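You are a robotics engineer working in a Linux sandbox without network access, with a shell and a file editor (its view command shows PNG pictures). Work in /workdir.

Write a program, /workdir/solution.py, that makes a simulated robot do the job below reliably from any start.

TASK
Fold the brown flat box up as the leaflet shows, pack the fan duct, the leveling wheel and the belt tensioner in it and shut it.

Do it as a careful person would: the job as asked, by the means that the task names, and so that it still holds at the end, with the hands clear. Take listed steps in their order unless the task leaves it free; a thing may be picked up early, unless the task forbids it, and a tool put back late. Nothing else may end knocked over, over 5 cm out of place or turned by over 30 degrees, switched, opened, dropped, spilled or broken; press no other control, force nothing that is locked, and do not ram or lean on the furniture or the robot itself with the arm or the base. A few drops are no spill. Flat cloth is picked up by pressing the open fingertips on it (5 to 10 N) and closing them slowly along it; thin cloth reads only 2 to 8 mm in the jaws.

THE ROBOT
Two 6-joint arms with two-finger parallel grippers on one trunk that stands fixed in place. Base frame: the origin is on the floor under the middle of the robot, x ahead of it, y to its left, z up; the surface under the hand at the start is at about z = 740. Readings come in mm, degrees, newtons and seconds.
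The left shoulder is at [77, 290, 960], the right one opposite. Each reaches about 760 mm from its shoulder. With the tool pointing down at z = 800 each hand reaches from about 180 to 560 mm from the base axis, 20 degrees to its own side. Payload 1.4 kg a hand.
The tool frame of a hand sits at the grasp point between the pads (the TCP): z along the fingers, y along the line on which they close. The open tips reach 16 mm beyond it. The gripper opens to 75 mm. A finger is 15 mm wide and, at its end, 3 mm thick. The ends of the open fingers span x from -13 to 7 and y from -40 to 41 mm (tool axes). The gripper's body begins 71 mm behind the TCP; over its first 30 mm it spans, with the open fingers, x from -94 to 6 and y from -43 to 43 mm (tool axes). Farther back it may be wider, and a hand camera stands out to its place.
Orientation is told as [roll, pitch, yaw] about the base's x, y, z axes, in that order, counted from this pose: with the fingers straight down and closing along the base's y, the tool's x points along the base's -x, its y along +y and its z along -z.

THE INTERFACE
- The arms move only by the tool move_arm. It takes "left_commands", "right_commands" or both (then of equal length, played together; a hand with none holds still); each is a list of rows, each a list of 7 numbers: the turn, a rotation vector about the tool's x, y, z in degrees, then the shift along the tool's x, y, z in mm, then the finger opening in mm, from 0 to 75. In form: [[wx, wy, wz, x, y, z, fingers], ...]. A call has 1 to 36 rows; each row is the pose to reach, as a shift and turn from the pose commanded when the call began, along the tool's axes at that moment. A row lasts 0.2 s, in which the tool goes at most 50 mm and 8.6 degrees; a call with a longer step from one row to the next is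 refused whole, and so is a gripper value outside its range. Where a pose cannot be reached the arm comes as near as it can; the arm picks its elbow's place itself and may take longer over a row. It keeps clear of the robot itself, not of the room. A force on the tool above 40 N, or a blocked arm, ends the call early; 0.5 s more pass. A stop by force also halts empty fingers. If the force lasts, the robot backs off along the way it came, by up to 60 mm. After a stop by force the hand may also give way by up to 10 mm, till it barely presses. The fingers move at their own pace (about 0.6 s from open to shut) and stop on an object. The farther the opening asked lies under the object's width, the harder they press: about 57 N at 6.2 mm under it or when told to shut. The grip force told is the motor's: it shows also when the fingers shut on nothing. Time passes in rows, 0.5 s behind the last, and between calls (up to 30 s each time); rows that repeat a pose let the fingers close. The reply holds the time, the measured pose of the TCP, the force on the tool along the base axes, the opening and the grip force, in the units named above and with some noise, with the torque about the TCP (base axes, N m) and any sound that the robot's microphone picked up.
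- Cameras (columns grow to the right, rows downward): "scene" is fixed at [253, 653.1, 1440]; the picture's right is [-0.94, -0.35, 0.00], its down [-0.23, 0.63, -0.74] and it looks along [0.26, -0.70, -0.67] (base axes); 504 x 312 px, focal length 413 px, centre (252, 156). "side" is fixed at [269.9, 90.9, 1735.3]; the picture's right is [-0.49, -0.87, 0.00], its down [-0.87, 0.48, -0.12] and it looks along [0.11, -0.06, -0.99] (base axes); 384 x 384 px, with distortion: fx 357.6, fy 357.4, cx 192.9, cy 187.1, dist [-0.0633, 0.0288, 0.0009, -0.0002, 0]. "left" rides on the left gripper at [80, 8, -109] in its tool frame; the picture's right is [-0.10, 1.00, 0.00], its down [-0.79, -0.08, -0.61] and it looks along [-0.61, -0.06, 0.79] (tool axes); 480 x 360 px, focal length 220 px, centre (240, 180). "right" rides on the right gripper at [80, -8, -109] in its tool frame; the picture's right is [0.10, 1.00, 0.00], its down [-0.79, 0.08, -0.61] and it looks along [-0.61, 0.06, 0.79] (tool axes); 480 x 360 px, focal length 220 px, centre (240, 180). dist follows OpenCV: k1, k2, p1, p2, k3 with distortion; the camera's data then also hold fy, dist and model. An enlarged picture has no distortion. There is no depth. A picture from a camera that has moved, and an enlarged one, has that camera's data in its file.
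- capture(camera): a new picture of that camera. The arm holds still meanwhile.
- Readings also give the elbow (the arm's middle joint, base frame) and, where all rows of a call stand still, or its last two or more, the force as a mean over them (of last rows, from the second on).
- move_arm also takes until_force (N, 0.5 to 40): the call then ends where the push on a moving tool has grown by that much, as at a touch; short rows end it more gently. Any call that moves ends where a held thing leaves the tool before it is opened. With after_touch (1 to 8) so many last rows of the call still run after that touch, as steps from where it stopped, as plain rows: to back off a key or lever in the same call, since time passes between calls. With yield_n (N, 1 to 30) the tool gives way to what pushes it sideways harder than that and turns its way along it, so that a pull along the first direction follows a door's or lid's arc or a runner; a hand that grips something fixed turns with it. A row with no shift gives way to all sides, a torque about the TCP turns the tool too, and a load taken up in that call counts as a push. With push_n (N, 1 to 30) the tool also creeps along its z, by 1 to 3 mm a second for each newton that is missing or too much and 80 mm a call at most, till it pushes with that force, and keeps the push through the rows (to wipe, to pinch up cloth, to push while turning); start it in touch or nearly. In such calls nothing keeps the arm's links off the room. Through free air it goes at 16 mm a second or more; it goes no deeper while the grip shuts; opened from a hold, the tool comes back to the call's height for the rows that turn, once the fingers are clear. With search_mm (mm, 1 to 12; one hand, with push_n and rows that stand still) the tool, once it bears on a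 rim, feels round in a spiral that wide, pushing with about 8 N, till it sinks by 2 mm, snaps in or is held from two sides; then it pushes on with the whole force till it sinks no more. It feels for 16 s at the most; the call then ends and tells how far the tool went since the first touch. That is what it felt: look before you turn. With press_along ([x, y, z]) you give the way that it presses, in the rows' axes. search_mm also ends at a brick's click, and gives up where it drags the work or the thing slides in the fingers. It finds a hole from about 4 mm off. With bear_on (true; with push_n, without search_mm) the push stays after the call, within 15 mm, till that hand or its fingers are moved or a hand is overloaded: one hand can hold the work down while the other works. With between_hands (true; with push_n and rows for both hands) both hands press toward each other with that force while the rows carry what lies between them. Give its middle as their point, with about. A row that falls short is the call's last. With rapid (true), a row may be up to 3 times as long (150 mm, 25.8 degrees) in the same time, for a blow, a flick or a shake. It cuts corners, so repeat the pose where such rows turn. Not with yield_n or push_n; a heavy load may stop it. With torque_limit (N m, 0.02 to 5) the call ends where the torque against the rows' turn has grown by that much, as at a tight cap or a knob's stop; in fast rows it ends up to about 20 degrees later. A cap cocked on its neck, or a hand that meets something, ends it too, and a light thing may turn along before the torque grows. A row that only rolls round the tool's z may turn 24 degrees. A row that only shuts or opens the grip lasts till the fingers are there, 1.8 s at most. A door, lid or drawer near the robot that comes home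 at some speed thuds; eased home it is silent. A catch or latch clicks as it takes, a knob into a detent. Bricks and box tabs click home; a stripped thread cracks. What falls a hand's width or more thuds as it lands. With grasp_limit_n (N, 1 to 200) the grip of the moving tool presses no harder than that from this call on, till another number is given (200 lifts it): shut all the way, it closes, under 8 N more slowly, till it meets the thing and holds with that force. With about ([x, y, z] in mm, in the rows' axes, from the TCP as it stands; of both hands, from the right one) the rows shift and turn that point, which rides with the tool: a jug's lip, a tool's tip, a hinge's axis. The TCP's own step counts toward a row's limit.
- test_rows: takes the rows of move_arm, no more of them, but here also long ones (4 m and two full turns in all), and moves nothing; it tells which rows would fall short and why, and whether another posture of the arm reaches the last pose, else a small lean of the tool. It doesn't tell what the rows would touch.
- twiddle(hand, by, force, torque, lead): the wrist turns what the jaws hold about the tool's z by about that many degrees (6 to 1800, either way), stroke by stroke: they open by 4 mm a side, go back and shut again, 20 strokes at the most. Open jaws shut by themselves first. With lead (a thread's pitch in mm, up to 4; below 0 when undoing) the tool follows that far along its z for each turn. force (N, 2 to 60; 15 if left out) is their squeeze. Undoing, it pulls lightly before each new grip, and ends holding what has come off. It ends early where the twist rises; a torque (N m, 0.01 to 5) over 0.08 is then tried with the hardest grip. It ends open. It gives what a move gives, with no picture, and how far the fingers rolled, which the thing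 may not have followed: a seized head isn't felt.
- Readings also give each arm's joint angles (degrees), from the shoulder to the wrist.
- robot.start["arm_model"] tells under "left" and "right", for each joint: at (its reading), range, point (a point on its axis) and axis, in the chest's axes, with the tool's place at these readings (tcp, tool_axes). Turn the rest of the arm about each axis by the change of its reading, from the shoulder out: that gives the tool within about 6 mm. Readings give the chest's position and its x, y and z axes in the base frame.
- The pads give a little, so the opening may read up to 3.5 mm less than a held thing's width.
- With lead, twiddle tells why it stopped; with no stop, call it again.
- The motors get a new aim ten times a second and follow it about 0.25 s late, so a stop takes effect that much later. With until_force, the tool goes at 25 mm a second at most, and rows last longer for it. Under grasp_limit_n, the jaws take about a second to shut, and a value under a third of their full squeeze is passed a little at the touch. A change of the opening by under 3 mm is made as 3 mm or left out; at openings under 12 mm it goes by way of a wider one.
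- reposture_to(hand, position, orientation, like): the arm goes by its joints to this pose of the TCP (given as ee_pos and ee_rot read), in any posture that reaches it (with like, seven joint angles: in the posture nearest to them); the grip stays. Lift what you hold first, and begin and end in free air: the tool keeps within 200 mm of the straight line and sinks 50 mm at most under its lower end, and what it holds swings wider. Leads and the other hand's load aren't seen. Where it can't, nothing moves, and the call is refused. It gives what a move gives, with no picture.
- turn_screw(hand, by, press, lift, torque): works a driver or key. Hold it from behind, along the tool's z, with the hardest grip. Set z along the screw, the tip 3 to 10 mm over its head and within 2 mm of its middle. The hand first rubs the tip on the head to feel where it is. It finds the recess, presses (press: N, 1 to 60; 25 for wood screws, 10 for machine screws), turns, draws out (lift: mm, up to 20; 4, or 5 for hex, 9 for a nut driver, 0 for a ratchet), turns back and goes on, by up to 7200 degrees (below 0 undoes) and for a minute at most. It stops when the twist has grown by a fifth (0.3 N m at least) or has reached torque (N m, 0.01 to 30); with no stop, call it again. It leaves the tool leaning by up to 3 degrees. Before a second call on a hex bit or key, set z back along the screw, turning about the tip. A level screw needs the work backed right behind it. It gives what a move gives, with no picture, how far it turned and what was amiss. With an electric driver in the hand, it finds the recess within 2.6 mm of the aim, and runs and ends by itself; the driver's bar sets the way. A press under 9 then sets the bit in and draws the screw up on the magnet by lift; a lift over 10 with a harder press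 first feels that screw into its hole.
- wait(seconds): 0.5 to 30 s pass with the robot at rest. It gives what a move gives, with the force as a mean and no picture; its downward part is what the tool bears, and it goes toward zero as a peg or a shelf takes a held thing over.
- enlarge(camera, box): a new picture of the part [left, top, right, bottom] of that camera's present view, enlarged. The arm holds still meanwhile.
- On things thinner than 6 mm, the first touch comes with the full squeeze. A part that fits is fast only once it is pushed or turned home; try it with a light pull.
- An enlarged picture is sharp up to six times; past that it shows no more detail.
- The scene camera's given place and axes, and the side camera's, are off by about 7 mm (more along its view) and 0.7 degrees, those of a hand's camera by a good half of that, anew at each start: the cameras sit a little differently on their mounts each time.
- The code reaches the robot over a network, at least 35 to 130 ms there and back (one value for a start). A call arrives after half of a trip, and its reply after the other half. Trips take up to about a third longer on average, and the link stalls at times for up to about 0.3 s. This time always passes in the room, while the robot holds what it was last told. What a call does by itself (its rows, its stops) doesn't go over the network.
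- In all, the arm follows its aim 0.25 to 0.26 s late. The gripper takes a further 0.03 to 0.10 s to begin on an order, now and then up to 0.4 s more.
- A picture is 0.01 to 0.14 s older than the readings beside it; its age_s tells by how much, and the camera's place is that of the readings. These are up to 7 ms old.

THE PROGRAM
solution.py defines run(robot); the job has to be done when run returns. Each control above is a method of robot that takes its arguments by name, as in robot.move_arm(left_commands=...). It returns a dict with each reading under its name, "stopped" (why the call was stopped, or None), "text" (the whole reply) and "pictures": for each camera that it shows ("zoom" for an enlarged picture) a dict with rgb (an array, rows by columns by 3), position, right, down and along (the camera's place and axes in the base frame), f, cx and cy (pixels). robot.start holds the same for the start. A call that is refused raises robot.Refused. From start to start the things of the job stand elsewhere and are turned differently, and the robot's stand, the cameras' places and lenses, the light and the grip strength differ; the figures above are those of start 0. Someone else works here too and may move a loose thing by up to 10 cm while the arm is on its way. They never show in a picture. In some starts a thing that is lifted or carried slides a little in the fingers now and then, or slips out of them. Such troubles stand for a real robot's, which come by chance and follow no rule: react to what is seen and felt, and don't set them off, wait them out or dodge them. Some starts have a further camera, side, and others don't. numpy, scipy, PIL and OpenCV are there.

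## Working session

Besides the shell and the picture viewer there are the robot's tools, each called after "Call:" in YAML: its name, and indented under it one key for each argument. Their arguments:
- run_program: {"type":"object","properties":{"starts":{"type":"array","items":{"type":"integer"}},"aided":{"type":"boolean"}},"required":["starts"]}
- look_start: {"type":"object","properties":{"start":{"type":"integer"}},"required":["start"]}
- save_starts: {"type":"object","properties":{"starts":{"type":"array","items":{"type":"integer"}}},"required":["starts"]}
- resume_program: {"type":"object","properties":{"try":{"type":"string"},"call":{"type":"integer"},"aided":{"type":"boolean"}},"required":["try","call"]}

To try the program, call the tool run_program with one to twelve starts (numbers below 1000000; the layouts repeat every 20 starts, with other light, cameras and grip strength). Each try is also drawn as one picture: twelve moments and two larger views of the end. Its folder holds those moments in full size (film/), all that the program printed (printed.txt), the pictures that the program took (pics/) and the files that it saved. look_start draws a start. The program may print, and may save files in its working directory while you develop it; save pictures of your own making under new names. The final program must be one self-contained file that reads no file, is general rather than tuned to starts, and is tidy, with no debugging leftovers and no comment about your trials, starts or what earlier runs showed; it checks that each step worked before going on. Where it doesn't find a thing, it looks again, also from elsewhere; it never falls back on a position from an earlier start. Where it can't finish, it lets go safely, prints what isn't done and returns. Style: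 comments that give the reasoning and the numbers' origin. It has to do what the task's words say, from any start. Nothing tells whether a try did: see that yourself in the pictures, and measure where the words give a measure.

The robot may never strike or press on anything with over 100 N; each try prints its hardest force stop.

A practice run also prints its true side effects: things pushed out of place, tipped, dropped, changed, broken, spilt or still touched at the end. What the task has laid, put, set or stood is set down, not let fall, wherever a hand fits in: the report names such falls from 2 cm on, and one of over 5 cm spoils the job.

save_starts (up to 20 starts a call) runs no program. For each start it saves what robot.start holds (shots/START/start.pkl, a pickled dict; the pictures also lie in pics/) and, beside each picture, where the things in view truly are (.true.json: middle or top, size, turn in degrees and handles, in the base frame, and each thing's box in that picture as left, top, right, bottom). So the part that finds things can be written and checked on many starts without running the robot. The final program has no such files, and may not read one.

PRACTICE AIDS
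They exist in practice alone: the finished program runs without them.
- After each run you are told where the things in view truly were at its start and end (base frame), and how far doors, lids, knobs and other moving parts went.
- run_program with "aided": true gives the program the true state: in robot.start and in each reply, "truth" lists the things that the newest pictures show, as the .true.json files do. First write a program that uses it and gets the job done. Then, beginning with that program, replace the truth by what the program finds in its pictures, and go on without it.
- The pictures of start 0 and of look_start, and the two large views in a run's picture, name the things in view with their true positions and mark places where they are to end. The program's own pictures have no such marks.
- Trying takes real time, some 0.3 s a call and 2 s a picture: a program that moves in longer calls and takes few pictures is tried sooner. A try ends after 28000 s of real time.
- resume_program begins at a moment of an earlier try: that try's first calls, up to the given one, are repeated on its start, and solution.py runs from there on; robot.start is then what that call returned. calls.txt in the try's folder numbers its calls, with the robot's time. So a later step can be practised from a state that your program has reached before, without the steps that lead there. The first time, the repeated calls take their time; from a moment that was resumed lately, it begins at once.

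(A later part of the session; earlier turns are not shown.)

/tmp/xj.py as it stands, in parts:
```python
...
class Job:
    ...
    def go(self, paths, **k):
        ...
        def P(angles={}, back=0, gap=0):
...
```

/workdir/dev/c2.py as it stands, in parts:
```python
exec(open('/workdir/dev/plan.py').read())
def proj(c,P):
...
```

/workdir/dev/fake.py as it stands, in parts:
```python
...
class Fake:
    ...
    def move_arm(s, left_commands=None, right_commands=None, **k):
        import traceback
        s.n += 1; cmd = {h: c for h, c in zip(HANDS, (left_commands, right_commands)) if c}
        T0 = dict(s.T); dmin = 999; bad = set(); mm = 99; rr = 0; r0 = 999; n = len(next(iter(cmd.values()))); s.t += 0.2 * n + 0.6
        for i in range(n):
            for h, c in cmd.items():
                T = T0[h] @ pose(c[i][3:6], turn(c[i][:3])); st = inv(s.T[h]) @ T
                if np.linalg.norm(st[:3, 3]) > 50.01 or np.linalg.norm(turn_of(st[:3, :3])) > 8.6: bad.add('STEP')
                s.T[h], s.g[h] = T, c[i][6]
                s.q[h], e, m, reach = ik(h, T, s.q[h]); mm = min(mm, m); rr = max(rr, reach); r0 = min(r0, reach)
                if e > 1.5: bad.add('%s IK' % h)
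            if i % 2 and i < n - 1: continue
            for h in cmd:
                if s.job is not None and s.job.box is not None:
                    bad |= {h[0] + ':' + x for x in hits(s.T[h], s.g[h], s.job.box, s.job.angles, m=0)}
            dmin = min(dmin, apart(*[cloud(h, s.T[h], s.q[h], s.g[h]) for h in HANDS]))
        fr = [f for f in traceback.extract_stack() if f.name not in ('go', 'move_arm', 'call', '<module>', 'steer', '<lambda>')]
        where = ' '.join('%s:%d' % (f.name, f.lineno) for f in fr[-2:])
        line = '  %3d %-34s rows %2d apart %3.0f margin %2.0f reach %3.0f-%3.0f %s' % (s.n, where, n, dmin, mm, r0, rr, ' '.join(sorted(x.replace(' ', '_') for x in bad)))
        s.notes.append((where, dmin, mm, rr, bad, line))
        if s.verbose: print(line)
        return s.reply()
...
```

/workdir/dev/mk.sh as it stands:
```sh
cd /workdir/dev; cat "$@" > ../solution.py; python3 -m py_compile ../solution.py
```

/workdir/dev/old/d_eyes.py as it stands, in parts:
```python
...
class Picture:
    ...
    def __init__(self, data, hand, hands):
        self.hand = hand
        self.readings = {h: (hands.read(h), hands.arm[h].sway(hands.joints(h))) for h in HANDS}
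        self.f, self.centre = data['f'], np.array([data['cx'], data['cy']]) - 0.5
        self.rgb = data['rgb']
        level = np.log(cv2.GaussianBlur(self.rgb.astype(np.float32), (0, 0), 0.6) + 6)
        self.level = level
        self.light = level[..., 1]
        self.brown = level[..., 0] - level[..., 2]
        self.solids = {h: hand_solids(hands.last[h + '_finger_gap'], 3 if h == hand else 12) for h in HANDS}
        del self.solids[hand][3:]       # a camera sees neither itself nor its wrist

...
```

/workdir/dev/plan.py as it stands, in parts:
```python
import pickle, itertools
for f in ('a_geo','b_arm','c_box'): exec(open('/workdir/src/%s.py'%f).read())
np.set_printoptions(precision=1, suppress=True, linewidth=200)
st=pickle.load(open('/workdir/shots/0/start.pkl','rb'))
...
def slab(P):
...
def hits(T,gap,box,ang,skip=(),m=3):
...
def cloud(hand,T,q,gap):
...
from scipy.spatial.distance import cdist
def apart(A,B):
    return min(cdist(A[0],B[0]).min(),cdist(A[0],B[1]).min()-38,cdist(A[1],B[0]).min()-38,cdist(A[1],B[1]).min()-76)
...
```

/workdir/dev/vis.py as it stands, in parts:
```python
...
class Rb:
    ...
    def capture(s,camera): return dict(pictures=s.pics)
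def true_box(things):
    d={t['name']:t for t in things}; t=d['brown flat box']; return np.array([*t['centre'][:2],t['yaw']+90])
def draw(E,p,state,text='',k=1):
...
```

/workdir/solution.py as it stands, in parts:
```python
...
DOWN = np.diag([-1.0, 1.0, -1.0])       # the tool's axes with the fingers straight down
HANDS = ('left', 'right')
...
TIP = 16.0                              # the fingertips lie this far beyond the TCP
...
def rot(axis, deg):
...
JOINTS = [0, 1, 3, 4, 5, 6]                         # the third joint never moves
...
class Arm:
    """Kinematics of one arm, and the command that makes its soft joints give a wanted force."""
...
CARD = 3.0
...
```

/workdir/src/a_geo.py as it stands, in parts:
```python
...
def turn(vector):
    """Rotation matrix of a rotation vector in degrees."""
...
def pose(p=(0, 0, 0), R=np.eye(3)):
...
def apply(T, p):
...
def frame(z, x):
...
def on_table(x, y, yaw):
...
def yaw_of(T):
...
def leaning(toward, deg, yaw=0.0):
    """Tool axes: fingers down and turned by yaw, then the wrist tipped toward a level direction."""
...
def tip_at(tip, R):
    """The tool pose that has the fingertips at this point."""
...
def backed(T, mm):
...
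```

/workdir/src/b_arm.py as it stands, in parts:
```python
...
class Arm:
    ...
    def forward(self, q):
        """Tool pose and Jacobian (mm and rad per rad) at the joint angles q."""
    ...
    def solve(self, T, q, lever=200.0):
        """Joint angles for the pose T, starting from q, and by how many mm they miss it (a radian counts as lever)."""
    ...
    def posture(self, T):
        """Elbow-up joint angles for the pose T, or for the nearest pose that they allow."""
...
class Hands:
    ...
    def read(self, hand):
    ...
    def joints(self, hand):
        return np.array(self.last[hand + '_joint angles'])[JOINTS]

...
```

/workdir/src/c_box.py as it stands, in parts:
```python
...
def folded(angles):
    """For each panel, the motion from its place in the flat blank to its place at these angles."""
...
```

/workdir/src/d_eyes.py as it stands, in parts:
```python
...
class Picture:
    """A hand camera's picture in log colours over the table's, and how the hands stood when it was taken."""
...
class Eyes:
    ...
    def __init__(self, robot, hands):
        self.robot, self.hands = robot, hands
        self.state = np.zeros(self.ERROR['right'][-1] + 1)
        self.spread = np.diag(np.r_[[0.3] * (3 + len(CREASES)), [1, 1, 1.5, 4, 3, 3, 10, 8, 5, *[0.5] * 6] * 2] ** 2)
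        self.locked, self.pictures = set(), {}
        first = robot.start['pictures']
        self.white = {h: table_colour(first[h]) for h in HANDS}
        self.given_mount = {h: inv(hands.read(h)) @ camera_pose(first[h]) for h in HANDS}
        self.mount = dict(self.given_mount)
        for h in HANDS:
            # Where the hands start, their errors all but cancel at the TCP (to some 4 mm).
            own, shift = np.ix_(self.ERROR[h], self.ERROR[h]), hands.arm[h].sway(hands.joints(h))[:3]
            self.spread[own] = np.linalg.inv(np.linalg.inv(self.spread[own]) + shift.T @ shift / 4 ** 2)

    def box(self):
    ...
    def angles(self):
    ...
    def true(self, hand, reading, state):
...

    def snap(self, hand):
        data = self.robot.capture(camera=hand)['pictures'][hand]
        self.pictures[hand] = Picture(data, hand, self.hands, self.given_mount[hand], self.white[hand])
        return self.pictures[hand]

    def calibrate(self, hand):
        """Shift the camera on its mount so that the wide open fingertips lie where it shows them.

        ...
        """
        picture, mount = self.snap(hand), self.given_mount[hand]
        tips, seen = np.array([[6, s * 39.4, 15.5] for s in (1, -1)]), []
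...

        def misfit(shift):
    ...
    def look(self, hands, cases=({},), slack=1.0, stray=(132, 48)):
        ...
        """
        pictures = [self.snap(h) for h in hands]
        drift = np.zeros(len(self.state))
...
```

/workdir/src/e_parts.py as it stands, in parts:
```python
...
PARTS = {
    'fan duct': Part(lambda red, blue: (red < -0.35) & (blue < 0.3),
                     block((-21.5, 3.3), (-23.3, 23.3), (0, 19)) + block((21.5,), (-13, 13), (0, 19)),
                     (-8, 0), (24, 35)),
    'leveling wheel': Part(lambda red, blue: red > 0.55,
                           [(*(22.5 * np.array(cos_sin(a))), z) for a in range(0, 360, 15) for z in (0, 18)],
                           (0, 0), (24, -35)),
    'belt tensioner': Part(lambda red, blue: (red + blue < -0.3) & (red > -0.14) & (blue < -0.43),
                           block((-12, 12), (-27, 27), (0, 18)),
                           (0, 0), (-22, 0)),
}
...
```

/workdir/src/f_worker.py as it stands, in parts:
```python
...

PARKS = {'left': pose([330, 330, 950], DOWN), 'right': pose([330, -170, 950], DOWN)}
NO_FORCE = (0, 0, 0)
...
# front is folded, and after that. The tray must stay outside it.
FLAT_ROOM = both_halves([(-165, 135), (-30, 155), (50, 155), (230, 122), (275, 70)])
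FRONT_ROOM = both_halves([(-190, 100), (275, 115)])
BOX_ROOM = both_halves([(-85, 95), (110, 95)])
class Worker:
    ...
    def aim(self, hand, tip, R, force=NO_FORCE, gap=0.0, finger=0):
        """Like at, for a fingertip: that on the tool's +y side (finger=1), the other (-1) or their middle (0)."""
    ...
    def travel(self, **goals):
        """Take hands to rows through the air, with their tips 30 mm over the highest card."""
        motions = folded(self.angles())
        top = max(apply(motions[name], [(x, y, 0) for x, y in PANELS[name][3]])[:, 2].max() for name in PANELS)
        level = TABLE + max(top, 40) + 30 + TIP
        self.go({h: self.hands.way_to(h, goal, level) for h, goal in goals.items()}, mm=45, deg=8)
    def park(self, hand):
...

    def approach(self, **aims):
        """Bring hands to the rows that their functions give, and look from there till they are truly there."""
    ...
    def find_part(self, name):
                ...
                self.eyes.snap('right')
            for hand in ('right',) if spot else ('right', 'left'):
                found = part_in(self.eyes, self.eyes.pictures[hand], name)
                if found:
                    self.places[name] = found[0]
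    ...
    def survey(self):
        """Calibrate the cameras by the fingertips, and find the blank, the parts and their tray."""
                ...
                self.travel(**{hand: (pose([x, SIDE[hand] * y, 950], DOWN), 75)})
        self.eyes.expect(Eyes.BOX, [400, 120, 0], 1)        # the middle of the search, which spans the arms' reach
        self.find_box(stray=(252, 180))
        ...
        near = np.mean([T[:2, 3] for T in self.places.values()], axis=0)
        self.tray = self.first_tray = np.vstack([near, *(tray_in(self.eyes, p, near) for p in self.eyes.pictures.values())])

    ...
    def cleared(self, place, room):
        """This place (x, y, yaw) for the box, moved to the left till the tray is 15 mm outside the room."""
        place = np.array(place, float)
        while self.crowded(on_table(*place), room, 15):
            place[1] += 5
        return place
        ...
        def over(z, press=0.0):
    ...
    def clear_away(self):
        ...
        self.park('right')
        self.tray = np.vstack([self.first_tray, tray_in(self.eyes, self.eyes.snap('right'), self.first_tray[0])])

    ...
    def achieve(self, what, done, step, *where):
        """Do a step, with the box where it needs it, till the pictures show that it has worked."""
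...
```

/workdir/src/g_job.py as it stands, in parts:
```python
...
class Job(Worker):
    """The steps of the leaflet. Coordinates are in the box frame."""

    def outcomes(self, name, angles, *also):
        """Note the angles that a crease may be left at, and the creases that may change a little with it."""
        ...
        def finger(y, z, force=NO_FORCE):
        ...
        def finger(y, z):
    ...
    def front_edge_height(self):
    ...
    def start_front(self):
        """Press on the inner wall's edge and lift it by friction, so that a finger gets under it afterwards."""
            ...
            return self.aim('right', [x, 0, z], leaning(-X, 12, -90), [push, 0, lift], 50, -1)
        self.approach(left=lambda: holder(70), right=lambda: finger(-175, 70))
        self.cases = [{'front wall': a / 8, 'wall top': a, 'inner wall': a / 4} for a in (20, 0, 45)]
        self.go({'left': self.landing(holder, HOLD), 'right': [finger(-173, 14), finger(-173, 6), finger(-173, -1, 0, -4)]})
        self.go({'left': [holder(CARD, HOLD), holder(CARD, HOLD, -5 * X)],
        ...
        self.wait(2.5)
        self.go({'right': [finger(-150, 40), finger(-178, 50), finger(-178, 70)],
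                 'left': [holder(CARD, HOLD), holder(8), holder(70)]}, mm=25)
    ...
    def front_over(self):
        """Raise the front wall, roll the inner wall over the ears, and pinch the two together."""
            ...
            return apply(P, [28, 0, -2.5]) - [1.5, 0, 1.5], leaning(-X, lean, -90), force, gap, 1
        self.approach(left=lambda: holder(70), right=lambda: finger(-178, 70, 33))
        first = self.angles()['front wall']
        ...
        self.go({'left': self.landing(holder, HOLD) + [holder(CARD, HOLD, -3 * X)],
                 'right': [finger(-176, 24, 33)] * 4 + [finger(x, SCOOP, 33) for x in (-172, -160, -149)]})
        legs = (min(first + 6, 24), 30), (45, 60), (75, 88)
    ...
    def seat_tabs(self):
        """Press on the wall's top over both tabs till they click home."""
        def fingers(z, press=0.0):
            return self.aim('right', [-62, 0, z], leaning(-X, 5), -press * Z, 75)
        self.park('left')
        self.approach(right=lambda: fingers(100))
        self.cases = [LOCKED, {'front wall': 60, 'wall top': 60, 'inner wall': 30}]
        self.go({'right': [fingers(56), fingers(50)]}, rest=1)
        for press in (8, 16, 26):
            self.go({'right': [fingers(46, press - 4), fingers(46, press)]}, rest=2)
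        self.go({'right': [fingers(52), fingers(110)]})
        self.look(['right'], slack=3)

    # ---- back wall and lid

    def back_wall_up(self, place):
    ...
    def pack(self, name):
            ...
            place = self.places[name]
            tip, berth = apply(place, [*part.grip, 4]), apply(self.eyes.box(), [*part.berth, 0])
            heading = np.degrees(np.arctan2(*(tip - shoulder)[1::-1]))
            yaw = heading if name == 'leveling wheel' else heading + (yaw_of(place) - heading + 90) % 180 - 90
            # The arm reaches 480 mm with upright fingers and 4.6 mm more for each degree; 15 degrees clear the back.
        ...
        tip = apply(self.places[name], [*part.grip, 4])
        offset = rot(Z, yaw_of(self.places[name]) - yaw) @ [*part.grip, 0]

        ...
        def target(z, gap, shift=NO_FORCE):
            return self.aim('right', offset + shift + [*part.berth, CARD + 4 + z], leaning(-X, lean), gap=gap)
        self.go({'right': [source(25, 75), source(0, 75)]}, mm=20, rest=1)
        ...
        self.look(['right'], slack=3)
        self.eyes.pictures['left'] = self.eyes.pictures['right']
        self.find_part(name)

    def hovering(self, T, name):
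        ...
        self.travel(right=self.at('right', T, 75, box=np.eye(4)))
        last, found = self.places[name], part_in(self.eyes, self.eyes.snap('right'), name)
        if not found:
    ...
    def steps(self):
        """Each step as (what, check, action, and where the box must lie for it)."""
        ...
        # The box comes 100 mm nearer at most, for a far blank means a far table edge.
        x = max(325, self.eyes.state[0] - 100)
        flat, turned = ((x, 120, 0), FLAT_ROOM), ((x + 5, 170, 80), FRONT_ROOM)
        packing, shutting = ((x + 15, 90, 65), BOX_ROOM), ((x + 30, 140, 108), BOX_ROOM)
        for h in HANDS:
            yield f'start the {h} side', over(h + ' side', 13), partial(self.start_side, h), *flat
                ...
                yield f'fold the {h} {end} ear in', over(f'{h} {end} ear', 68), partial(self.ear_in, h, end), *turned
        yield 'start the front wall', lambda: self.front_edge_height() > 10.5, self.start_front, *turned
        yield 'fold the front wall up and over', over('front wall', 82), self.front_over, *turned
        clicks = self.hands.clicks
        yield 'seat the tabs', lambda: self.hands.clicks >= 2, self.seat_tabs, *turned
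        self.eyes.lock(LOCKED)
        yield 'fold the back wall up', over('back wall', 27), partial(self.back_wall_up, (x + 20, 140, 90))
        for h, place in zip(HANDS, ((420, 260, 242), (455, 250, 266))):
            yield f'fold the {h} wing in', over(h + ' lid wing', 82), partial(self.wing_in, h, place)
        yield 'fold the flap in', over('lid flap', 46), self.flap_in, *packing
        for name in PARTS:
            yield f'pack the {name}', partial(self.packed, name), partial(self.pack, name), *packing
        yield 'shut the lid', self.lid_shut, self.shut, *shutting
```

```bash
cd /workdir; python3 - <<'E'
def sub(p,*pairs):
    p='/workdir/src/'+p; s=open(p).read()
    for a,b in pairs:
        assert a in s,(p,a); s=s.replace(a,b)
    open(p,'w').write(s)
sub('d_eyes.py',("self.locked, self.pictures = set(), {}","self.locked, self.pictures = set(), []"),
('''    def snap(self, hand):
        data = self.robot.capture(camera=hand)['pictures'][hand]
        self.pictures[hand] = Picture(data, hand, self.hands, self.given_mount[hand], self.white[hand])
        return self.pictures[hand]
''','''    def snap(self, *hands):
        self.pictures = [Picture(self.robot.capture(camera=h)['pictures'][h], h, self.hands, self.given_mount[h],
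                                 self.white[h]) for h in hands]
        return self.pictures
'''),("self.snap(hand), self.given","self.snap(hand)[0], self.given"),("[self.snap(h) for h in hands]","self.snap(*hands)"))
sub('f_worker.py',('''            for hand in ('right',) if spot else ('right', 'left'):
                found = part_in(self.eyes, self.eyes.pictures[hand], name)
''','''            for picture in self.eyes.pictures[::-1]:
                found = part_in(self.eyes, picture, name)
'''),("[400, 120, 0], 1) ","[360, 130, 0], 1) "),("self.eyes.pictures.values()","self.eyes.pictures"),
("self.eyes.snap('right'), self.first","self.eyes.snap('right')[0], self.first"),("[330, 330, 950]","[330, 330, 975]"),
("tips 30 mm over","tips 45 mm over"),("max(top, 40) + 30 + TIP","max(top, 30) + 45 + TIP"))
sub('g_job.py',("        self.eyes.pictures['left'] = self.eyes.pictures['right']\n",""),("self.eyes.snap('right'), name","self.eyes.snap('right')[0], name"),
('''        yield 'start the front wall', lambda: self.front_edge_height() > 10.5, self.start_front, *turned
        yield 'fold the front wall up and over', over('front wall', 82), self.front_over, *turned
        clicks = self.hands.clicks
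        yield 'seat the tabs', lambda: self.hands.clicks >= 2, self.seat_tabs, *turned
''','''        yield 'start the front wall', lambda: self.front_edge_height() > 10.5, self.start_front, *turned
        yield 'lock the front wall', self.front_locked, self.lock_front, *turned
'''),('''    # ---- back wall and lid
''','''    def lock_front(self):
        if self.front_edge_height() < 10.5 and self.angles()['front wall'] < 30:
            self.start_front()
        if self.angles()['front wall'] < 82:
            self.hands.clicks = self.seatings = 0
            self.front_over()
        if self.angles()['front wall'] >= 82:
            self.seat_tabs()
            self.seatings += 1

    def front_locked(self):
        """The wall stands, and both tabs have clicked; or, unheard, it has stayed up through three seatings."""
        return self.angles()['front wall'] >= 82 and self.seatings >= (1 if self.hands.clicks >= 2 else 3)

    # ---- back wall and lid
'''),('''    """The steps of the leaflet. Coordinates are in the box frame."""
''','''    """The steps of the leaflet. Coordinates are in the box frame."""
    seatings = 0
'''))
E
cat > dev/dry.py <<'E'
import pickle, sys, json, time, traceback, glob
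for f in sorted(glob.glob('/workdir/src/[a-h]_*.py')): exec(compile(open(f).read(),f.split('/')[-1],'exec'))
src=open('/workdir/dev/plan.py').read(); src=src[src.index('np.set_print'):].replace('def apart(','def gap_between(')
exec(src)
class Fake:
    Refused=RuntimeError
    def __init__(s,start):
        s.start=start; s.state=dict(start); s.job=None; s.n=0; s.t=0; s.notes={}; s.pics=0; s.step='survey'
        s.q={h:np.array(s.state[h+'_joint angles'])[JOINTS] for h in HANDS}
        s.T={h:pose(s.state[h+'_ee_pos'],(lambda r:rot(Z,r[2])@rot(Y,r[1])@rot(X,r[0])@DOWN)(s.state[h+'_ee_rot'])) for h in HANDS}
        s.g={h:s.state[h+'_finger_gap'] for h in HANDS}; s.arm={h:Arm(start,h) for h in HANDS}
    def note(s,k,v,f=max):
        fr=[x for x in traceback.extract_stack() if x.filename.startswith(('g_','f_')) and x.name not in('achieve','steer','travel','approach','at','aim','<lambda>')]
        w=(s.step,'%s:%d'%(fr[-1].name,fr[-1].lineno) if fr else '',k); s.notes[w]=f(s.notes.get(w,v),v)
    def move_arm(s,left_commands=None,right_commands=None,**k):
        s.n+=1; cmd={h:c for h,c in zip(HANDS,(left_commands,right_commands)) if c}; T0=dict(s.T); n=len(next(iter(cmd.values()))); s.t+=.2*n+.6
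        free=any(x.name=='travel' for x in traceback.extract_stack())
        for i in range(n):
            for h,c in cmd.items():
                T=T0[h]@pose(c[i][3:6],turn(c[i][:3])); d=apart(s.T[h],T)
                if d[0]>50.01 or d[1]>8.6: s.note('STEP',1)
                s.T[h],s.g[h]=T,c[i][6]; q,e=s.arm[h].solve(T,s.q[h])
                if np.abs(q-s.q[h]).max()>30: s.note(h[0]+' jump',np.abs(q-s.q[h]).max())
                s.q[h]=q
                if e>2: s.note(h[0]+' IK',e)
            if i%2 and i<n-1: continue
            for h in cmd:
                for x in hits(s.T[h],s.g[h],s.job.eyes.box(),s.job.angles(),m=0):
                    if (free and s.step!='survey') or x in('slab','mast','base'): s.note(h[0]+' hits '+x,1)
            d=gap_between(*[cloud(h,s.T[h],s.q[h],s.g[h]) for h in HANDS])
            if d<33: s.note('apart',d,min)
        return s.reply()
    def reply(s):
        r=dict(s.state); r['stopped']=None
        for h in HANDS:
            e=Rotation.from_matrix(s.T[h][:3,:3]@DOWN.T).as_euler('xyz',degrees=True)
            r.update({h+'_ee_pos':s.T[h][:3,3],h+'_ee_rot':e,h+'_finger_gap':46 if h=='right' and s.g[h]==0 and 'pack' in s.step else s.g[h],h+'_joint angles':np.insert(s.q[h],2,0),h+'_force':np.zeros(3)})
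        r['time_s']=s.t; r['heard']='click click'; return r
    def wait(s,seconds): s.t+=seconds; return s.reply()
def dry(k):
    global part_in,tray_in
    S=pickle.load(open(f'/workdir/shots/{k}/start.pkl','rb')); T={t['name']:t for t in json.load(open(f'/workdir/shots/{k}/pics/000_left.true.json'))['things']}
    f=Fake(S); j=Job(f); f.job=j; E=j.eyes; P={n:pose([*T[n]['centre'][:2],744],rot(Z,T[n]['yaw']+90)) for n in PARTS}
    tray=apply(P['leveling wheel'],[(x,y,0) for x in range(-130,131,10) for y in range(-65,66,10)])[:,:2]
    def snap(*h): f.pics+=len(h); E.pictures=list(h); return E.pictures
    def look(hands,cases=({},),slack=1,stray=None):
        snap(*hands)
        if stray and stray[1]==180: b=T['brown flat box']; E.state[:3]=[*b['centre'][:2],b['yaw']+90]
        for n,a in cases[0].items(): E.state[E.ANGLE[n]]=a
        if slack==3 and f.step.startswith('pack') and f.g['right']==75 and hands==['right']: n=f.step[9:]; P[n]=E.box()@pose([*PARTS[n].berth,3])
        return True
    E.snap=snap; E.look=look; E.calibrate=lambda h:True
    part_in=lambda e,p,n:(P[n],True); tray_in=lambda *a:tray
    def pushing(s,T,force):
        G=s.forward(s.posture(T))[0]; d=apart(G,T)
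        if d[0]>3 or d[1]>4: f.note('lr'[int(s.shoulder[1]<0)]+' clamp',complex(round(d[0]),round(d[1])),lambda a,b:complex(max(a.real,b.real),max(a.imag,b.imag)))
        return G
    Arm.pushing=pushing
    j.survey(); poses=[]
    for step in j.steps():
        f.step=step[0]; j.achieve(*step); p=tuple(E.state[:3].round().astype(int).tolist())
        if not poses or np.abs(np.subtract(p,poses[-1])).max()>3: poses.append(p)
    print('##',k,'t %.0f calls %d pics %d'%(f.t,f.n,f.pics),poses); last=None; o=''
    for (st,w,key),v in f.notes.items():
        if st!=last: o+='\n  '+st+':'; last=st; lw=None
        if w!=lw: o+=' ['+w+']'; lw=w
        o+=' %s %s;'%(key,'%.0f/%.0f'%(v.real,v.imag) if isinstance(v,complex) else '%.0f'%v if v!=1 else '')
    print(o[1:])
for k in sys.argv[1:]: dry(int(k))
E
time python3 dev/dry.py 0
```

```text
## 0 t 419 calls 165 pics 82 [(325, 120, 0), (330, 170, 80), (345, 140, 90), (420, 260, 242), (455, 250, 266), (340, 90, 65), (355, 140, 108)]
  fold the right back ear in: [slide:162] l hits slab ;
  fold the left front ear in: [ear_in:102] r hits slab ; [ear_in:104] r hits slab ; [ear_in:106] r hits slab ;
  lock the front wall: [front_over:158] r hits slab ;
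  fold the flap in: [row:230] l clamp 2/21; [flap_in:261] r hits slab ; [flap_in:265] r hits slab ;
real	0m9.895s
user	0m9.795s
sys	0m0.092s
```

```bash
cd /workdir; python3 - <<'E'
def sub(p,*pairs):
    p='/workdir/'+p; s=open(p).read()
    for a,b in pairs:
        assert a in s,(p,a); s=s.replace(a,b)
    open(p,'w').write(s)
sub('dev/dry.py',("x in('slab','mast','base'): s.note(h[0]+' hits '+x,1)","x in('mast','base'): s.note(h[0]+' hits '+x,1)\n                d=slab(apply(s.T[h],HULL[min(HULL,key=lambda g:abs(g-s.g[h]))]))\n                if d<25: s.note(h[0]+' slab',d+.01,min)"),
("(free and s.step!='survey') or","(free and s.step!='survey' and x!='slab') or"))
sub('src/g_job.py',('''        x = max(325, self.eyes.state[0] - 100)
        flat, turned = ((x, 120, 0), FLAT_ROOM), ((x + 5, 170, 80), FRONT_ROOM)
        packing, shutting = ((x + 15, 90, 65), BOX_ROOM), ((x + 30, 140, 108), BOX_ROOM)
''','''        flat = (max(328, self.eyes.state[0] - 100), 120, 0), FLAT_ROOM
        turned, packing, shutting = ((352, 160, 80), FRONT_ROOM), ((360, 90, 65), BOX_ROOM), ((370, 140, 108), BOX_ROOM)
'''),("(x + 20, 140, 90)","(355, 140, 90)"))
E
(python3 dev/dry.py 0 11 18 2 > /tmp/a.txt &  python3 dev/dry.py 16 8 9 1 > /tmp/b.txt; wait); cat /tmp/a.txt /tmp/b.txt
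```

```text
## 0 t 419 calls 165 pics 82 [(328, 120, 0), (352, 160, 80), (355, 140, 90), (420, 260, 242), (455, 250, 266), (360, 90, 65), (370, 140, 108)]
  fold the right back ear in: [slide:162] l slab 14;
  fold the left front ear in: [ear_in:102] r slab 9; [ear_in:104] r slab 0; [ear_in:106] r slab 0;
  fold the flap in: [row:230] l clamp 2/23;
  pack the fan duct: [pack:299] r slab 23; [pack:300] r slab 23;
## 11 t 423 calls 165 pics 82 [(328, 230, 0), (352, 285, 80), (355, 165, 90), (420, 260, 242), (455, 250, 266), (360, 200, 65), (370, 180, 108)]
  start the left side: [finger:34] r clamp 1/12;
  fold the right back ear in: [slide:162] l slab 14;
  fold the right front ear in: [above:100] r clamp 1/12; [ear_in:104] r clamp 1/10; [ear_in:106] r clamp 1/9;
  fold the left front ear in: [ear_in:102] r slab 9; [ear_in:104] r slab 0; [ear_in:106] r slab 0;
  lock the front wall: [front_over:164] r clamp 1/12; [finger:141] r clamp 2/18; [fingers:178] r clamp 3/23; [seat_tabs:180] apart 12; [seat_tabs:182] apart 24; [seat_tabs:185] apart 22;
  fold the back wall up: [park:69] apart 22;
  fold the flap in: [row:230] l clamp 3/34;
  pack the fan duct: [pack:314] apart 14;
  pack the leveling wheel: [hovering:320] apart 7; [pack:314] apart 30;
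  pack the belt tensioner: [hovering:320] apart 15;
  shut the lid: [park:69] apart 28;
## 18 t 425 calls 165 pics 82 [(328, 205, 0), (352, 255, 80), (355, 140, 90), (420, 260, 242), (455, 250, 266), (360, 170, 65), (370, 150, 108)]
  start the left side: [finger:34] r clamp 1/8;
  fold the right back ear in: [slide:162] l slab 14;
  fold the right front ear in: [above:100] r clamp 1/8; [ear_in:104] r clamp 1/6; [ear_in:106] r clamp 0/4;
  fold the left front ear in: [ear_in:102] r slab 9; [ear_in:104] r slab 0; [ear_in:106] r slab 0;
  lock the front wall: [front_over:164] r clamp 1/7; [finger:141] r clamp 1/13; [fingers:178] r clamp 2/17; [seat_tabs:180] apart 23; [seat_tabs:185] apart 29;
  fold the back wall up: [park:69] apart 29;
  fold the flap in: [row:230] l clamp 3/31;
  pack the fan duct: [pack:314] apart 28;
  pack the leveling wheel: [hovering:320] apart 9;
## 2 t 425 calls 165 pics 82 [(328, 185, 0), (352, 210, 80), (355, 140, 90), (420, 260, 242), (455, 250, 266), (360, 120, 65), (370, 140, 108)]
  start the left side: [finger:34] r clamp 1/4;
  fold the right back ear in: [slide:162] l slab 14;
  fold the left front ear in: [ear_in:102] r slab 9; [ear_in:104] r slab 0; [ear_in:106] r slab 0;
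  lock the front wall: [finger:141] r clamp 1/4; [fingers:178] r clamp 1/9;
  fold the flap in: [row:230] l clamp 2/26;
## 16 t 421 calls 165 pics 82 [(328, 175, 0), (352, 225, 80), (355, 140, 90), (420, 260, 242), (455, 250, 266), (360, 135, 65), (370, 140, 108)]
  fold the right back ear in: [slide:162] l slab 14;
  fold the left front ear in: [ear_in:102] r slab 9; [ear_in:104] r slab 0; [ear_in:106] r slab 0;
  lock the front wall: [finger:141] r clamp 1/7; [fingers:178] r clamp 1/11;
  fold the flap in: [row:230] l clamp 2/27;
## 8 t 423 calls 165 pics 82 [(349, 130, 0), (352, 180, 80), (355, 140, 90), (420, 260, 242), (455, 250, 266), (360, 95, 65), (370, 140, 108)]
  fold the right back ear in: [slide:162] l slab 22;
  fold the left front ear in: [ear_in:102] r slab 9; [ear_in:104] r slab 0; [ear_in:106] r slab 0;
  fold the flap in: [row:230] l clamp 2/23;
## 9 t 422 calls 165 pics 82 [(328, 120, 0), (352, 160, 80), (355, 140, 90), (420, 260, 242), (455, 250, 266), (360, 90, 65), (370, 140, 108)]
  fold the right back ear in: [slide:162] l slab 14;
  fold the left front ear in: [ear_in:102] r slab 9; [ear_in:104] r slab 0; [ear_in:106] r slab 0;
  fold the flap in: [row:230] l clamp 2/23;
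## 1 t 423 calls 165 pics 82 [(328, 150, 0), (352, 185, 80), (355, 140, 90), (420, 260, 242), (455, 250, 266), (360, 90, 65), (370, 140, 108)]
  fold the right back ear in: [slide:162] l slab 14;
  fold the left front ear in: [ear_in:102] r slab 9; [ear_in:104] r slab 0; [ear_in:106] r slab 0;
  fold the flap in: [row:230] l clamp 2/23;
```

```bash
cd /workdir; cat > dev/q3.py <<'E'
exec(open('/workdir/dev/vis.py').read())
S=pickle.load(open('shots/0/start.pkl','rb')); A={h:Arm(S,h) for h in HANDS}
def err(h,T): return apart(A[h].forward(A[h].posture(T))[0],T)[1]
side=X; grip=tip_at([248,0,1.5],frame(-side,np.cross(Z,side)))
for yaw in (50,65,80,95,108):
  for x,y in ((360,90),(360,140),(360,190),(330,100),(400,100)):
    B=on_table(x,y,yaw)
    o=[err('left',B@folded(a)['lid flap']@backed(grip,b)) for a,b in (({'back wall':38},55),({'back wall':38},30),({'back wall':38},0),({'back wall':27,'lid flap':58},0),({'back wall':16,'lid flap':116},0),({'back wall':33,'lid flap':62},0),({'back wall':33,'lid flap':62},60))]
    print(yaw,x,y,np.round(o).astype(int),round(err('right',B@tip_at([-15,10,3],leaning([-1,.3,0],28,-90)))),end=' | ')
  print()
E
python3 dev/q3.py
```

```text
50 360 90 [35 31 26  0  0  0  0] 0 | 50 360 140 [38 34 29  0  0  0  0] 0 | 50 360 190 [42 38 33  0  0  0  0] 0 | 50 330 100 [31 27 22  0  0  0  0] 0 | 50 400 100 [42 37 33  3  0  0  2] 0 | 
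65 360 90 [22 18 13  0  0  0  0] 0 | 65 360 140 [26 22 18  0  0  0  0] 0 | 65 360 190 [31 27 22  0  0  0  0] 0 | 65 330 100 [19 15 10  0  0  0  0] 0 | 65 400 100 [27 23 19  0  0  0  0] 0 | 
80 360 90 [8 4 0 0 0 0 0] 0 | 80 360 140 [14 10  5  0  0  0  0] 0 | 80 360 190 [20 16 11  0  0  0  0] 0 | 80 330 100 [7 3 0 0 0 0 0] 0 | 80 400 100 [13  9  5  0  0  0  0] 0 | 
95 360 90 [0 0 0 0 0 0 0] 0 | 95 360 140 [2 0 0 0 0 0 0] 0 | 95 360 190 [9 4 0 0 0 0 0] 0 | 95 330 100 [0 0 0 0 0 0 0] 0 | 95 400 100 [0 0 0 0 0 0 0] 0 | 
108 360 90 [0 0 0 0 0 0 0] 0 | 108 360 140 [0 0 0 0 0 0 0] 0 | 108 360 190 [0 0 0 0 0 0 0] 0 | 108 330 100 [0 0 0 0 0 0 0] 0 | 108 400 100 [0 0 0 0 0 0 0] 0 | 
```

```bash
cd /workdir; cat > dev/sub.py <<'E'
def sub(p,*pairs):
    p='/workdir/'+p; s=open(p).read()
    for a,b in pairs:
        assert s.count(a)>=1,(p,a); s=s.replace(a,b)
    open(p,'w').write(s)
E
python3 - <<'E'
exec(open('/workdir/dev/sub.py').read())
sub('src/g_job.py',("turned, packing, shutting = ((352, 160, 80), FRONT_ROOM), ((360, 90, 65), BOX_ROOM), ((370, 140, 108), BOX_ROOM)",
 "turned, last = ((356, 160, 78), FRONT_ROOM), ((370, 135, 108), BOX_ROOM)"),("*packing","*last"),("*shutting","*last"),
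('''            return self.aim('right', [-62, 0, z], leaning(-X, 5), -press * Z, 75)
        self.park('left')
        self.approach(right=lambda: fingers(100))''','''            return self.aim('left', [-63, 0, z], leaning(X, 0, 180), -press * Z, 75)
        self.park('right')
        self.approach(left=lambda: fingers(100))'''),
('''        self.go({'right': [fingers(56), fingers(50)]}, rest=1)''','''        self.go({'left': [fingers(56), fingers(50)]}, rest=1)'''),
("self.go({'right': [fingers(46, press - 4)","self.go({'left': [fingers(46, press - 4)"),
('''        self.go({'right': [fingers(52), fingers(110)]})
        self.look(['right'], slack=3)''','''        self.go({'left': [fingers(52), fingers(110)]})
        self.look(['left'], slack=3)'''),
("finger(-175, 70))","finger(-170, 70))"),("[finger(-173, 14), finger(-173, 6), finger(-173, -1, 0, -4)]","[finger(-169, 14), finger(-169, 6), finger(-169, -1, 0, -4)]"),
("finger(-178, 50), finger(-178, 70)]","finger(-170, 50), finger(-170, 70)]"),("finger(-178, 70, 33)","finger(-172, 70, 33)"),
("[finger(-176, 24, 33)] * 4 + [finger(x, SCOOP, 33) for x in (-172, -160, -149)]","[finger(-170, 24, 33)] * 4 + [finger(x, SCOOP, 33) for x in (-167, -158, -149)]"),
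("apply(self.eyes.box(), [*part.berth, 0])","apply(self.eyes.box(), [*part.berth[:2], 0])"),
("offset = rot(Z, yaw_of(self.places[name]) - yaw) @","offset = rot(Z, yaw_of(self.places[name]) - yaw + part.berth[2]) @"),
("return self.aim('right', offset + shift + [*part.berth, CARD + 4 + z], leaning(-X, lean), gap=gap)",
 "spot = offset + shift + [*part.berth[:2], CARD + 4 + z]\n            return self.aim('right', spot, rot(Z, part.berth[2]) @ leaning(-X, lean), gap=gap)"))
sub('src/e_parts.py',("(-8, 0), (24, 35))","(-8, 0), (24, 35, 0))"),("(0, 0), (24, -35))","(0, 0), (22, -33, -30))"),("(0, 0), (-22, 0))","(0, 0), (-24, 0, 0))"))
sub('src/f_worker.py',("[330, 330, 975]","[290, 420, 975]"),
("[(-165, 135), (-30, 155), (50, 155), (230, 122), (275, 70)]","[(-162, 82), (-120, 127), (-20, 150), (40, 150), (215, 115), (270, 62)]"),
("[(-190, 100), (275, 115)]","[(-174, 25), (-162, 82), (275, 115)]"),("15 mm outside","9 mm outside"),("room, 15):","room, 9):"),("place[1] += 5","place[1] += 3"))
sub('dev/dry.py',("[*PARTS[n].berth,3]","[*PARTS[n].berth[:2],3]"))
E
(python3 dev/dry.py 0 11 18 2 > /tmp/a.txt &  python3 dev/dry.py 16 8 14 17 > /tmp/b.txt; wait); cat /tmp/a.txt /tmp/b.txt
```

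```text
## 0 t 405 calls 157 pics 79 [(328, 120, 0), (356, 160, 78), (355, 140, 90), (420, 260, 242), (455, 250, 266), (370, 135, 108)]
  fold the right back ear in: [slide:162] l slab 16;
  fold the left front ear in: [ear_in:102] r slab 8; [ear_in:104] r slab 0; [ear_in:106] r slab 0;
  pack the fan duct: [pack:300] r slab 23; [pack:301] r slab 23;
## 11 t 408 calls 157 pics 79 [(328, 216, 0), (356, 244, 78), (355, 158, 90), (420, 260, 242), (455, 250, 266), (370, 171, 108)]
  start the left side: [finger:34] r clamp 1/10;
  fold the right back ear in: [slide:162] l slab 16;
  fold the right front ear in: [above:100] r clamp 1/5;
  fold the left front ear in: [ear_in:102] r slab 8; [ear_in:104] r slab 0; [ear_in:106] r slab 0;
  lock the front wall: [front_over:164] r clamp 1/4; [finger:141] r clamp 1/11;
## 18 t 410 calls 157 pics 79 [(328, 195, 0), (356, 220, 78), (355, 140, 90), (420, 260, 242), (455, 250, 266), (370, 144, 108)]
  start the left side: [finger:34] r clamp 1/6;
  fold the right back ear in: [slide:162] l slab 16;
  fold the left front ear in: [ear_in:102] r slab 8; [ear_in:104] r slab 0; [ear_in:106] r slab 0;
  lock the front wall: [finger:141] r clamp 1/6;
## 2 t 408 calls 157 pics 79 [(328, 162, 0), (356, 166, 78), (355, 140, 90), (420, 260, 242), (455, 250, 266), (370, 135, 108)]
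  fold the right back ear in: [slide:162] l slab 16;
  fold the left front ear in: [ear_in:102] r slab 8; [ear_in:104] r slab 0; [ear_in:106] r slab 0;
## 16 t 407 calls 157 pics 79 [(328, 159, 0), (356, 181, 78), (355, 140, 90), (420, 260, 242), (455, 250, 266), (370, 135, 108)]
  fold the right back ear in: [slide:162] l slab 16;
  fold the left front ear in: [ear_in:102] r slab 8; [ear_in:104] r slab 0; [ear_in:106] r slab 0;
## 8 t 409 calls 157 pics 79 [(349, 120, 0), (356, 160, 78), (355, 140, 90), (420, 260, 242), (455, 250, 266), (370, 135, 108)]
  fold the right back ear in: [slide:162] l slab 25;
  fold the left front ear in: [ear_in:102] r slab 8; [ear_in:104] r slab 0; [ear_in:106] r slab 0;
## 14 t 409 calls 157 pics 79 [(328, 120, 0), (356, 160, 78), (355, 140, 90), (420, 260, 242), (455, 250, 266), (370, 135, 108)]
  fold the right back ear in: [slide:162] l slab 16;
  fold the left front ear in: [ear_in:102] r slab 8; [ear_in:104] r slab 0; [ear_in:106] r slab 0;
  pack the fan duct: [pack:300] r slab 13; [pack:301] r slab 13; [pack:302] r slab 17; [pack:307] r slab 20;
## 17 t 410 calls 157 pics 79 [(348, 132, 0), (356, 160, 78), (355, 140, 90), (420, 260, 242), (455, 250, 266), (370, 135, 108)]
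  fold the right back ear in: [slide:162] l slab 25;
  fold the left front ear in: [ear_in:102] r slab 8; [ear_in:104] r slab 0; [ear_in:106] r slab 0;
```

```bash
cd /workdir && ls -la . src dev && wc -l src/*.py && cat src/mk.sh
```

```text
.:
total 84
drwxr-xr-x 10 agent agent  4096 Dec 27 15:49 .
drwxr-xr-x 22 root  root   4096 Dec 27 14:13 ..
drwxr-xr-x  2 agent agent  4096 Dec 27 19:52 __pycache__
drwxr-xr-x  3 agent agent  4096 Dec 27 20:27 dev
-rw-r--r--  1 agent agent   554 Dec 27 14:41 mos.py
drwxr-xr-x  2 agent agent  4096 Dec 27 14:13 pics
drwxr-xr-x 55 agent agent  4096 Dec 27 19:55 runs
drwxr-xr-x 22 agent agent  4096 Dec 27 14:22 shots
-rw-r--r--  1 agent agent 36092 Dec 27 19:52 solution.py
drwxr-xr-x  2 agent agent  4096 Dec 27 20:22 src
drwxr-xr-x  3 agent agent  4096 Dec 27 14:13 start0
-rw-r--r--  1 agent agent   540 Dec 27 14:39 tr.py
drwxr-xr-x  2 agent agent  4096 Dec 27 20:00 v

dev:
total 178812
drwxr-xr-x  3 agent agent      4096 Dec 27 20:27 .
drwxr-xr-x 10 agent agent      4096 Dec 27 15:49 ..
-rw-r--r--  1 agent agent      4301 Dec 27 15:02 bot0.py
-rw-r--r--  1 agent agent      1200 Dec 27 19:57 c1.py
-rw-r--r--  1 agent agent       786 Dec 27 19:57 c2.py
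-rw-r--r--  1 agent agent 182835746 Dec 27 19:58 cal.pkl
-rw-r--r--  1 agent agent      1453 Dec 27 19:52 cal1.py
-rw-r--r--  1 agent agent       583 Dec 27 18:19 d1.py
-rw-r--r--  1 agent agent       447 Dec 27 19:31 d2.py
-rw-r--r--  1 agent agent      4709 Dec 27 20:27 dry.py
-rw-r--r--  1 agent agent      1154 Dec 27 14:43 e1.py
-rw-r--r--  1 agent agent      1592 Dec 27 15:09 e2.py
-rw-r--r--  1 agent agent      3213 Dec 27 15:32 e3.py
-rw-r--r--  1 agent agent      2998 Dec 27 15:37 e4.py
-rw-r--r--  1 agent agent      1377 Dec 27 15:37 ex0.py
-rw-r--r--  1 agent agent      2769 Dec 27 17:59 fake.py
-rw-r--r--  1 agent agent      1540 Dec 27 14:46 g1.py
-rw-r--r--  1 agent agent       857 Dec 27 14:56 g2.py
-rw-r--r--  1 agent agent       699 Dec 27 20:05 l2.py
-rw-r--r--  1 agent agent      1068 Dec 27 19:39 lag.py
-rw-r--r--  1 agent agent       717 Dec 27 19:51 lay.py
-rw-r--r--  1 agent agent      3523 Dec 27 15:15 lib0.py
-rw-r--r--  1 agent agent        81 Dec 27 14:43 mk.sh
drwxr-xr-x  2 agent agent      4096 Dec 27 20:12 old
-rw-r--r--  1 agent agent       819 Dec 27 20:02 p0.py
-rw-r--r--  1 agent agent      2663 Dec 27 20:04 p1.py
-rw-r--r--  1 agent agent      3295 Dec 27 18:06 plan.py
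-rw-r--r--  1 agent agent       786 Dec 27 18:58 q.py
-rw-r--r--  1 agent agent       304 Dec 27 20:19 q2.py
-rw-r--r--  1 agent agent       775 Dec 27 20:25 q3.py
-rw-r--r--  1 agent agent      1336 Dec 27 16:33 s1.py
-rw-r--r--  1 agent agent      1632 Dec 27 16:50 s2.py
-rw-r--r--  1 agent agent      1841 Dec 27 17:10 s3.py
-rw-r--r--  1 agent agent       573 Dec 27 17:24 s4.py
-rw-r--r--  1 agent agent      4657 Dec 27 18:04 s5.py
-rw-r--r--  1 agent agent      2114 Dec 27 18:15 s6.py
-rw-r--r--  1 agent agent       592 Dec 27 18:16 s7.py
-rw-r--r--  1 agent agent       785 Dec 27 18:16 s8.py
-rw-r--r--  1 agent agent       157 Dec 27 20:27 sub.py
-rw-r--r--  1 agent agent       876 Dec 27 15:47 top.py
-rw-r--r--  1 agent agent       588 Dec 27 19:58 v1.py
-rw-r--r--  1 agent agent      1201 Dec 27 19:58 v2.py
-rw-r--r--  1 agent agent      1260 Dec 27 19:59 v3.py
-rw-r--r--  1 agent agent       610 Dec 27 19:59 v4.py
-rw-r--r--  1 agent agent       843 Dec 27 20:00 v5.py
-rw-r--r--  1 agent agent      1978 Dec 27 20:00 v6.py
-rw-r--r--  1 agent agent      2012 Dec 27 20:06 v7.py
-rw-r--r--  1 agent agent      1378 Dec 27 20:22 v8.py
-rw-r--r--  1 agent agent       882 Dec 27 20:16 v9.py
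-rw-r--r--  1 agent agent      1148 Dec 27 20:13 vis.py
-rw-r--r--  1 agent agent     20674 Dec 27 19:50 x_job_48.py
-rw-r--r--  1 agent agent     21926 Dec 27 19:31 x_job_old43.py

src:
total 104
drwxr-xr-x  2 agent agent  4096 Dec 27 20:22 .
drwxr-xr-x 10 agent agent  4096 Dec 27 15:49 ..
-rw-r--r--  1 agent agent  2598 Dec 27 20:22 a_geo.py
-rw-r--r--  1 agent agent  8294 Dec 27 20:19 b_arm.py
-rw-r--r--  1 agent agent  4067 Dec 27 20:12 c_box.py
-rw-r--r--  1 agent agent 18271 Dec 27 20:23 d_eyes.py
-rw-r--r--  1 agent agent  4079 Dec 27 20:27 e_parts.py
-rw-r--r--  1 agent agent 11994 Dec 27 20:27 f_worker.py
-rw-r--r--  1 agent agent 23521 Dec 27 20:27 g_job.py
-rw-r--r--  1 agent agent   430 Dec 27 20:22 h_run.py
-rw-r--r--  1 agent agent   223 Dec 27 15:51 mk.sh
-rw-r--r--  1 agent agent  1852 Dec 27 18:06 z_dev.py
-rw-r--r--  1 agent agent  1351 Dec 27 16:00 zz_main.py
  106 src/a_geo.py
  163 src/b_arm.py
   89 src/c_box.py
  349 src/d_eyes.py
   72 src/e_parts.py
  246 src/f_worker.py
  411 src/g_job.py
   15 src/h_run.py
   28 src/z_dev.py
   28 src/zz_main.py
 1507 total
# usage: mk.sh RESUME STOP
cd /workdir/src; (cat a_geo.py b_arm.py c_box.py z_dev.py x_job.py y_run.py; echo "RESUME = $1; STOP = '$2'; QUIET = False"; cat zz_main.py) > ../solution.py; python3 -m py_compile ../solution.py
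```

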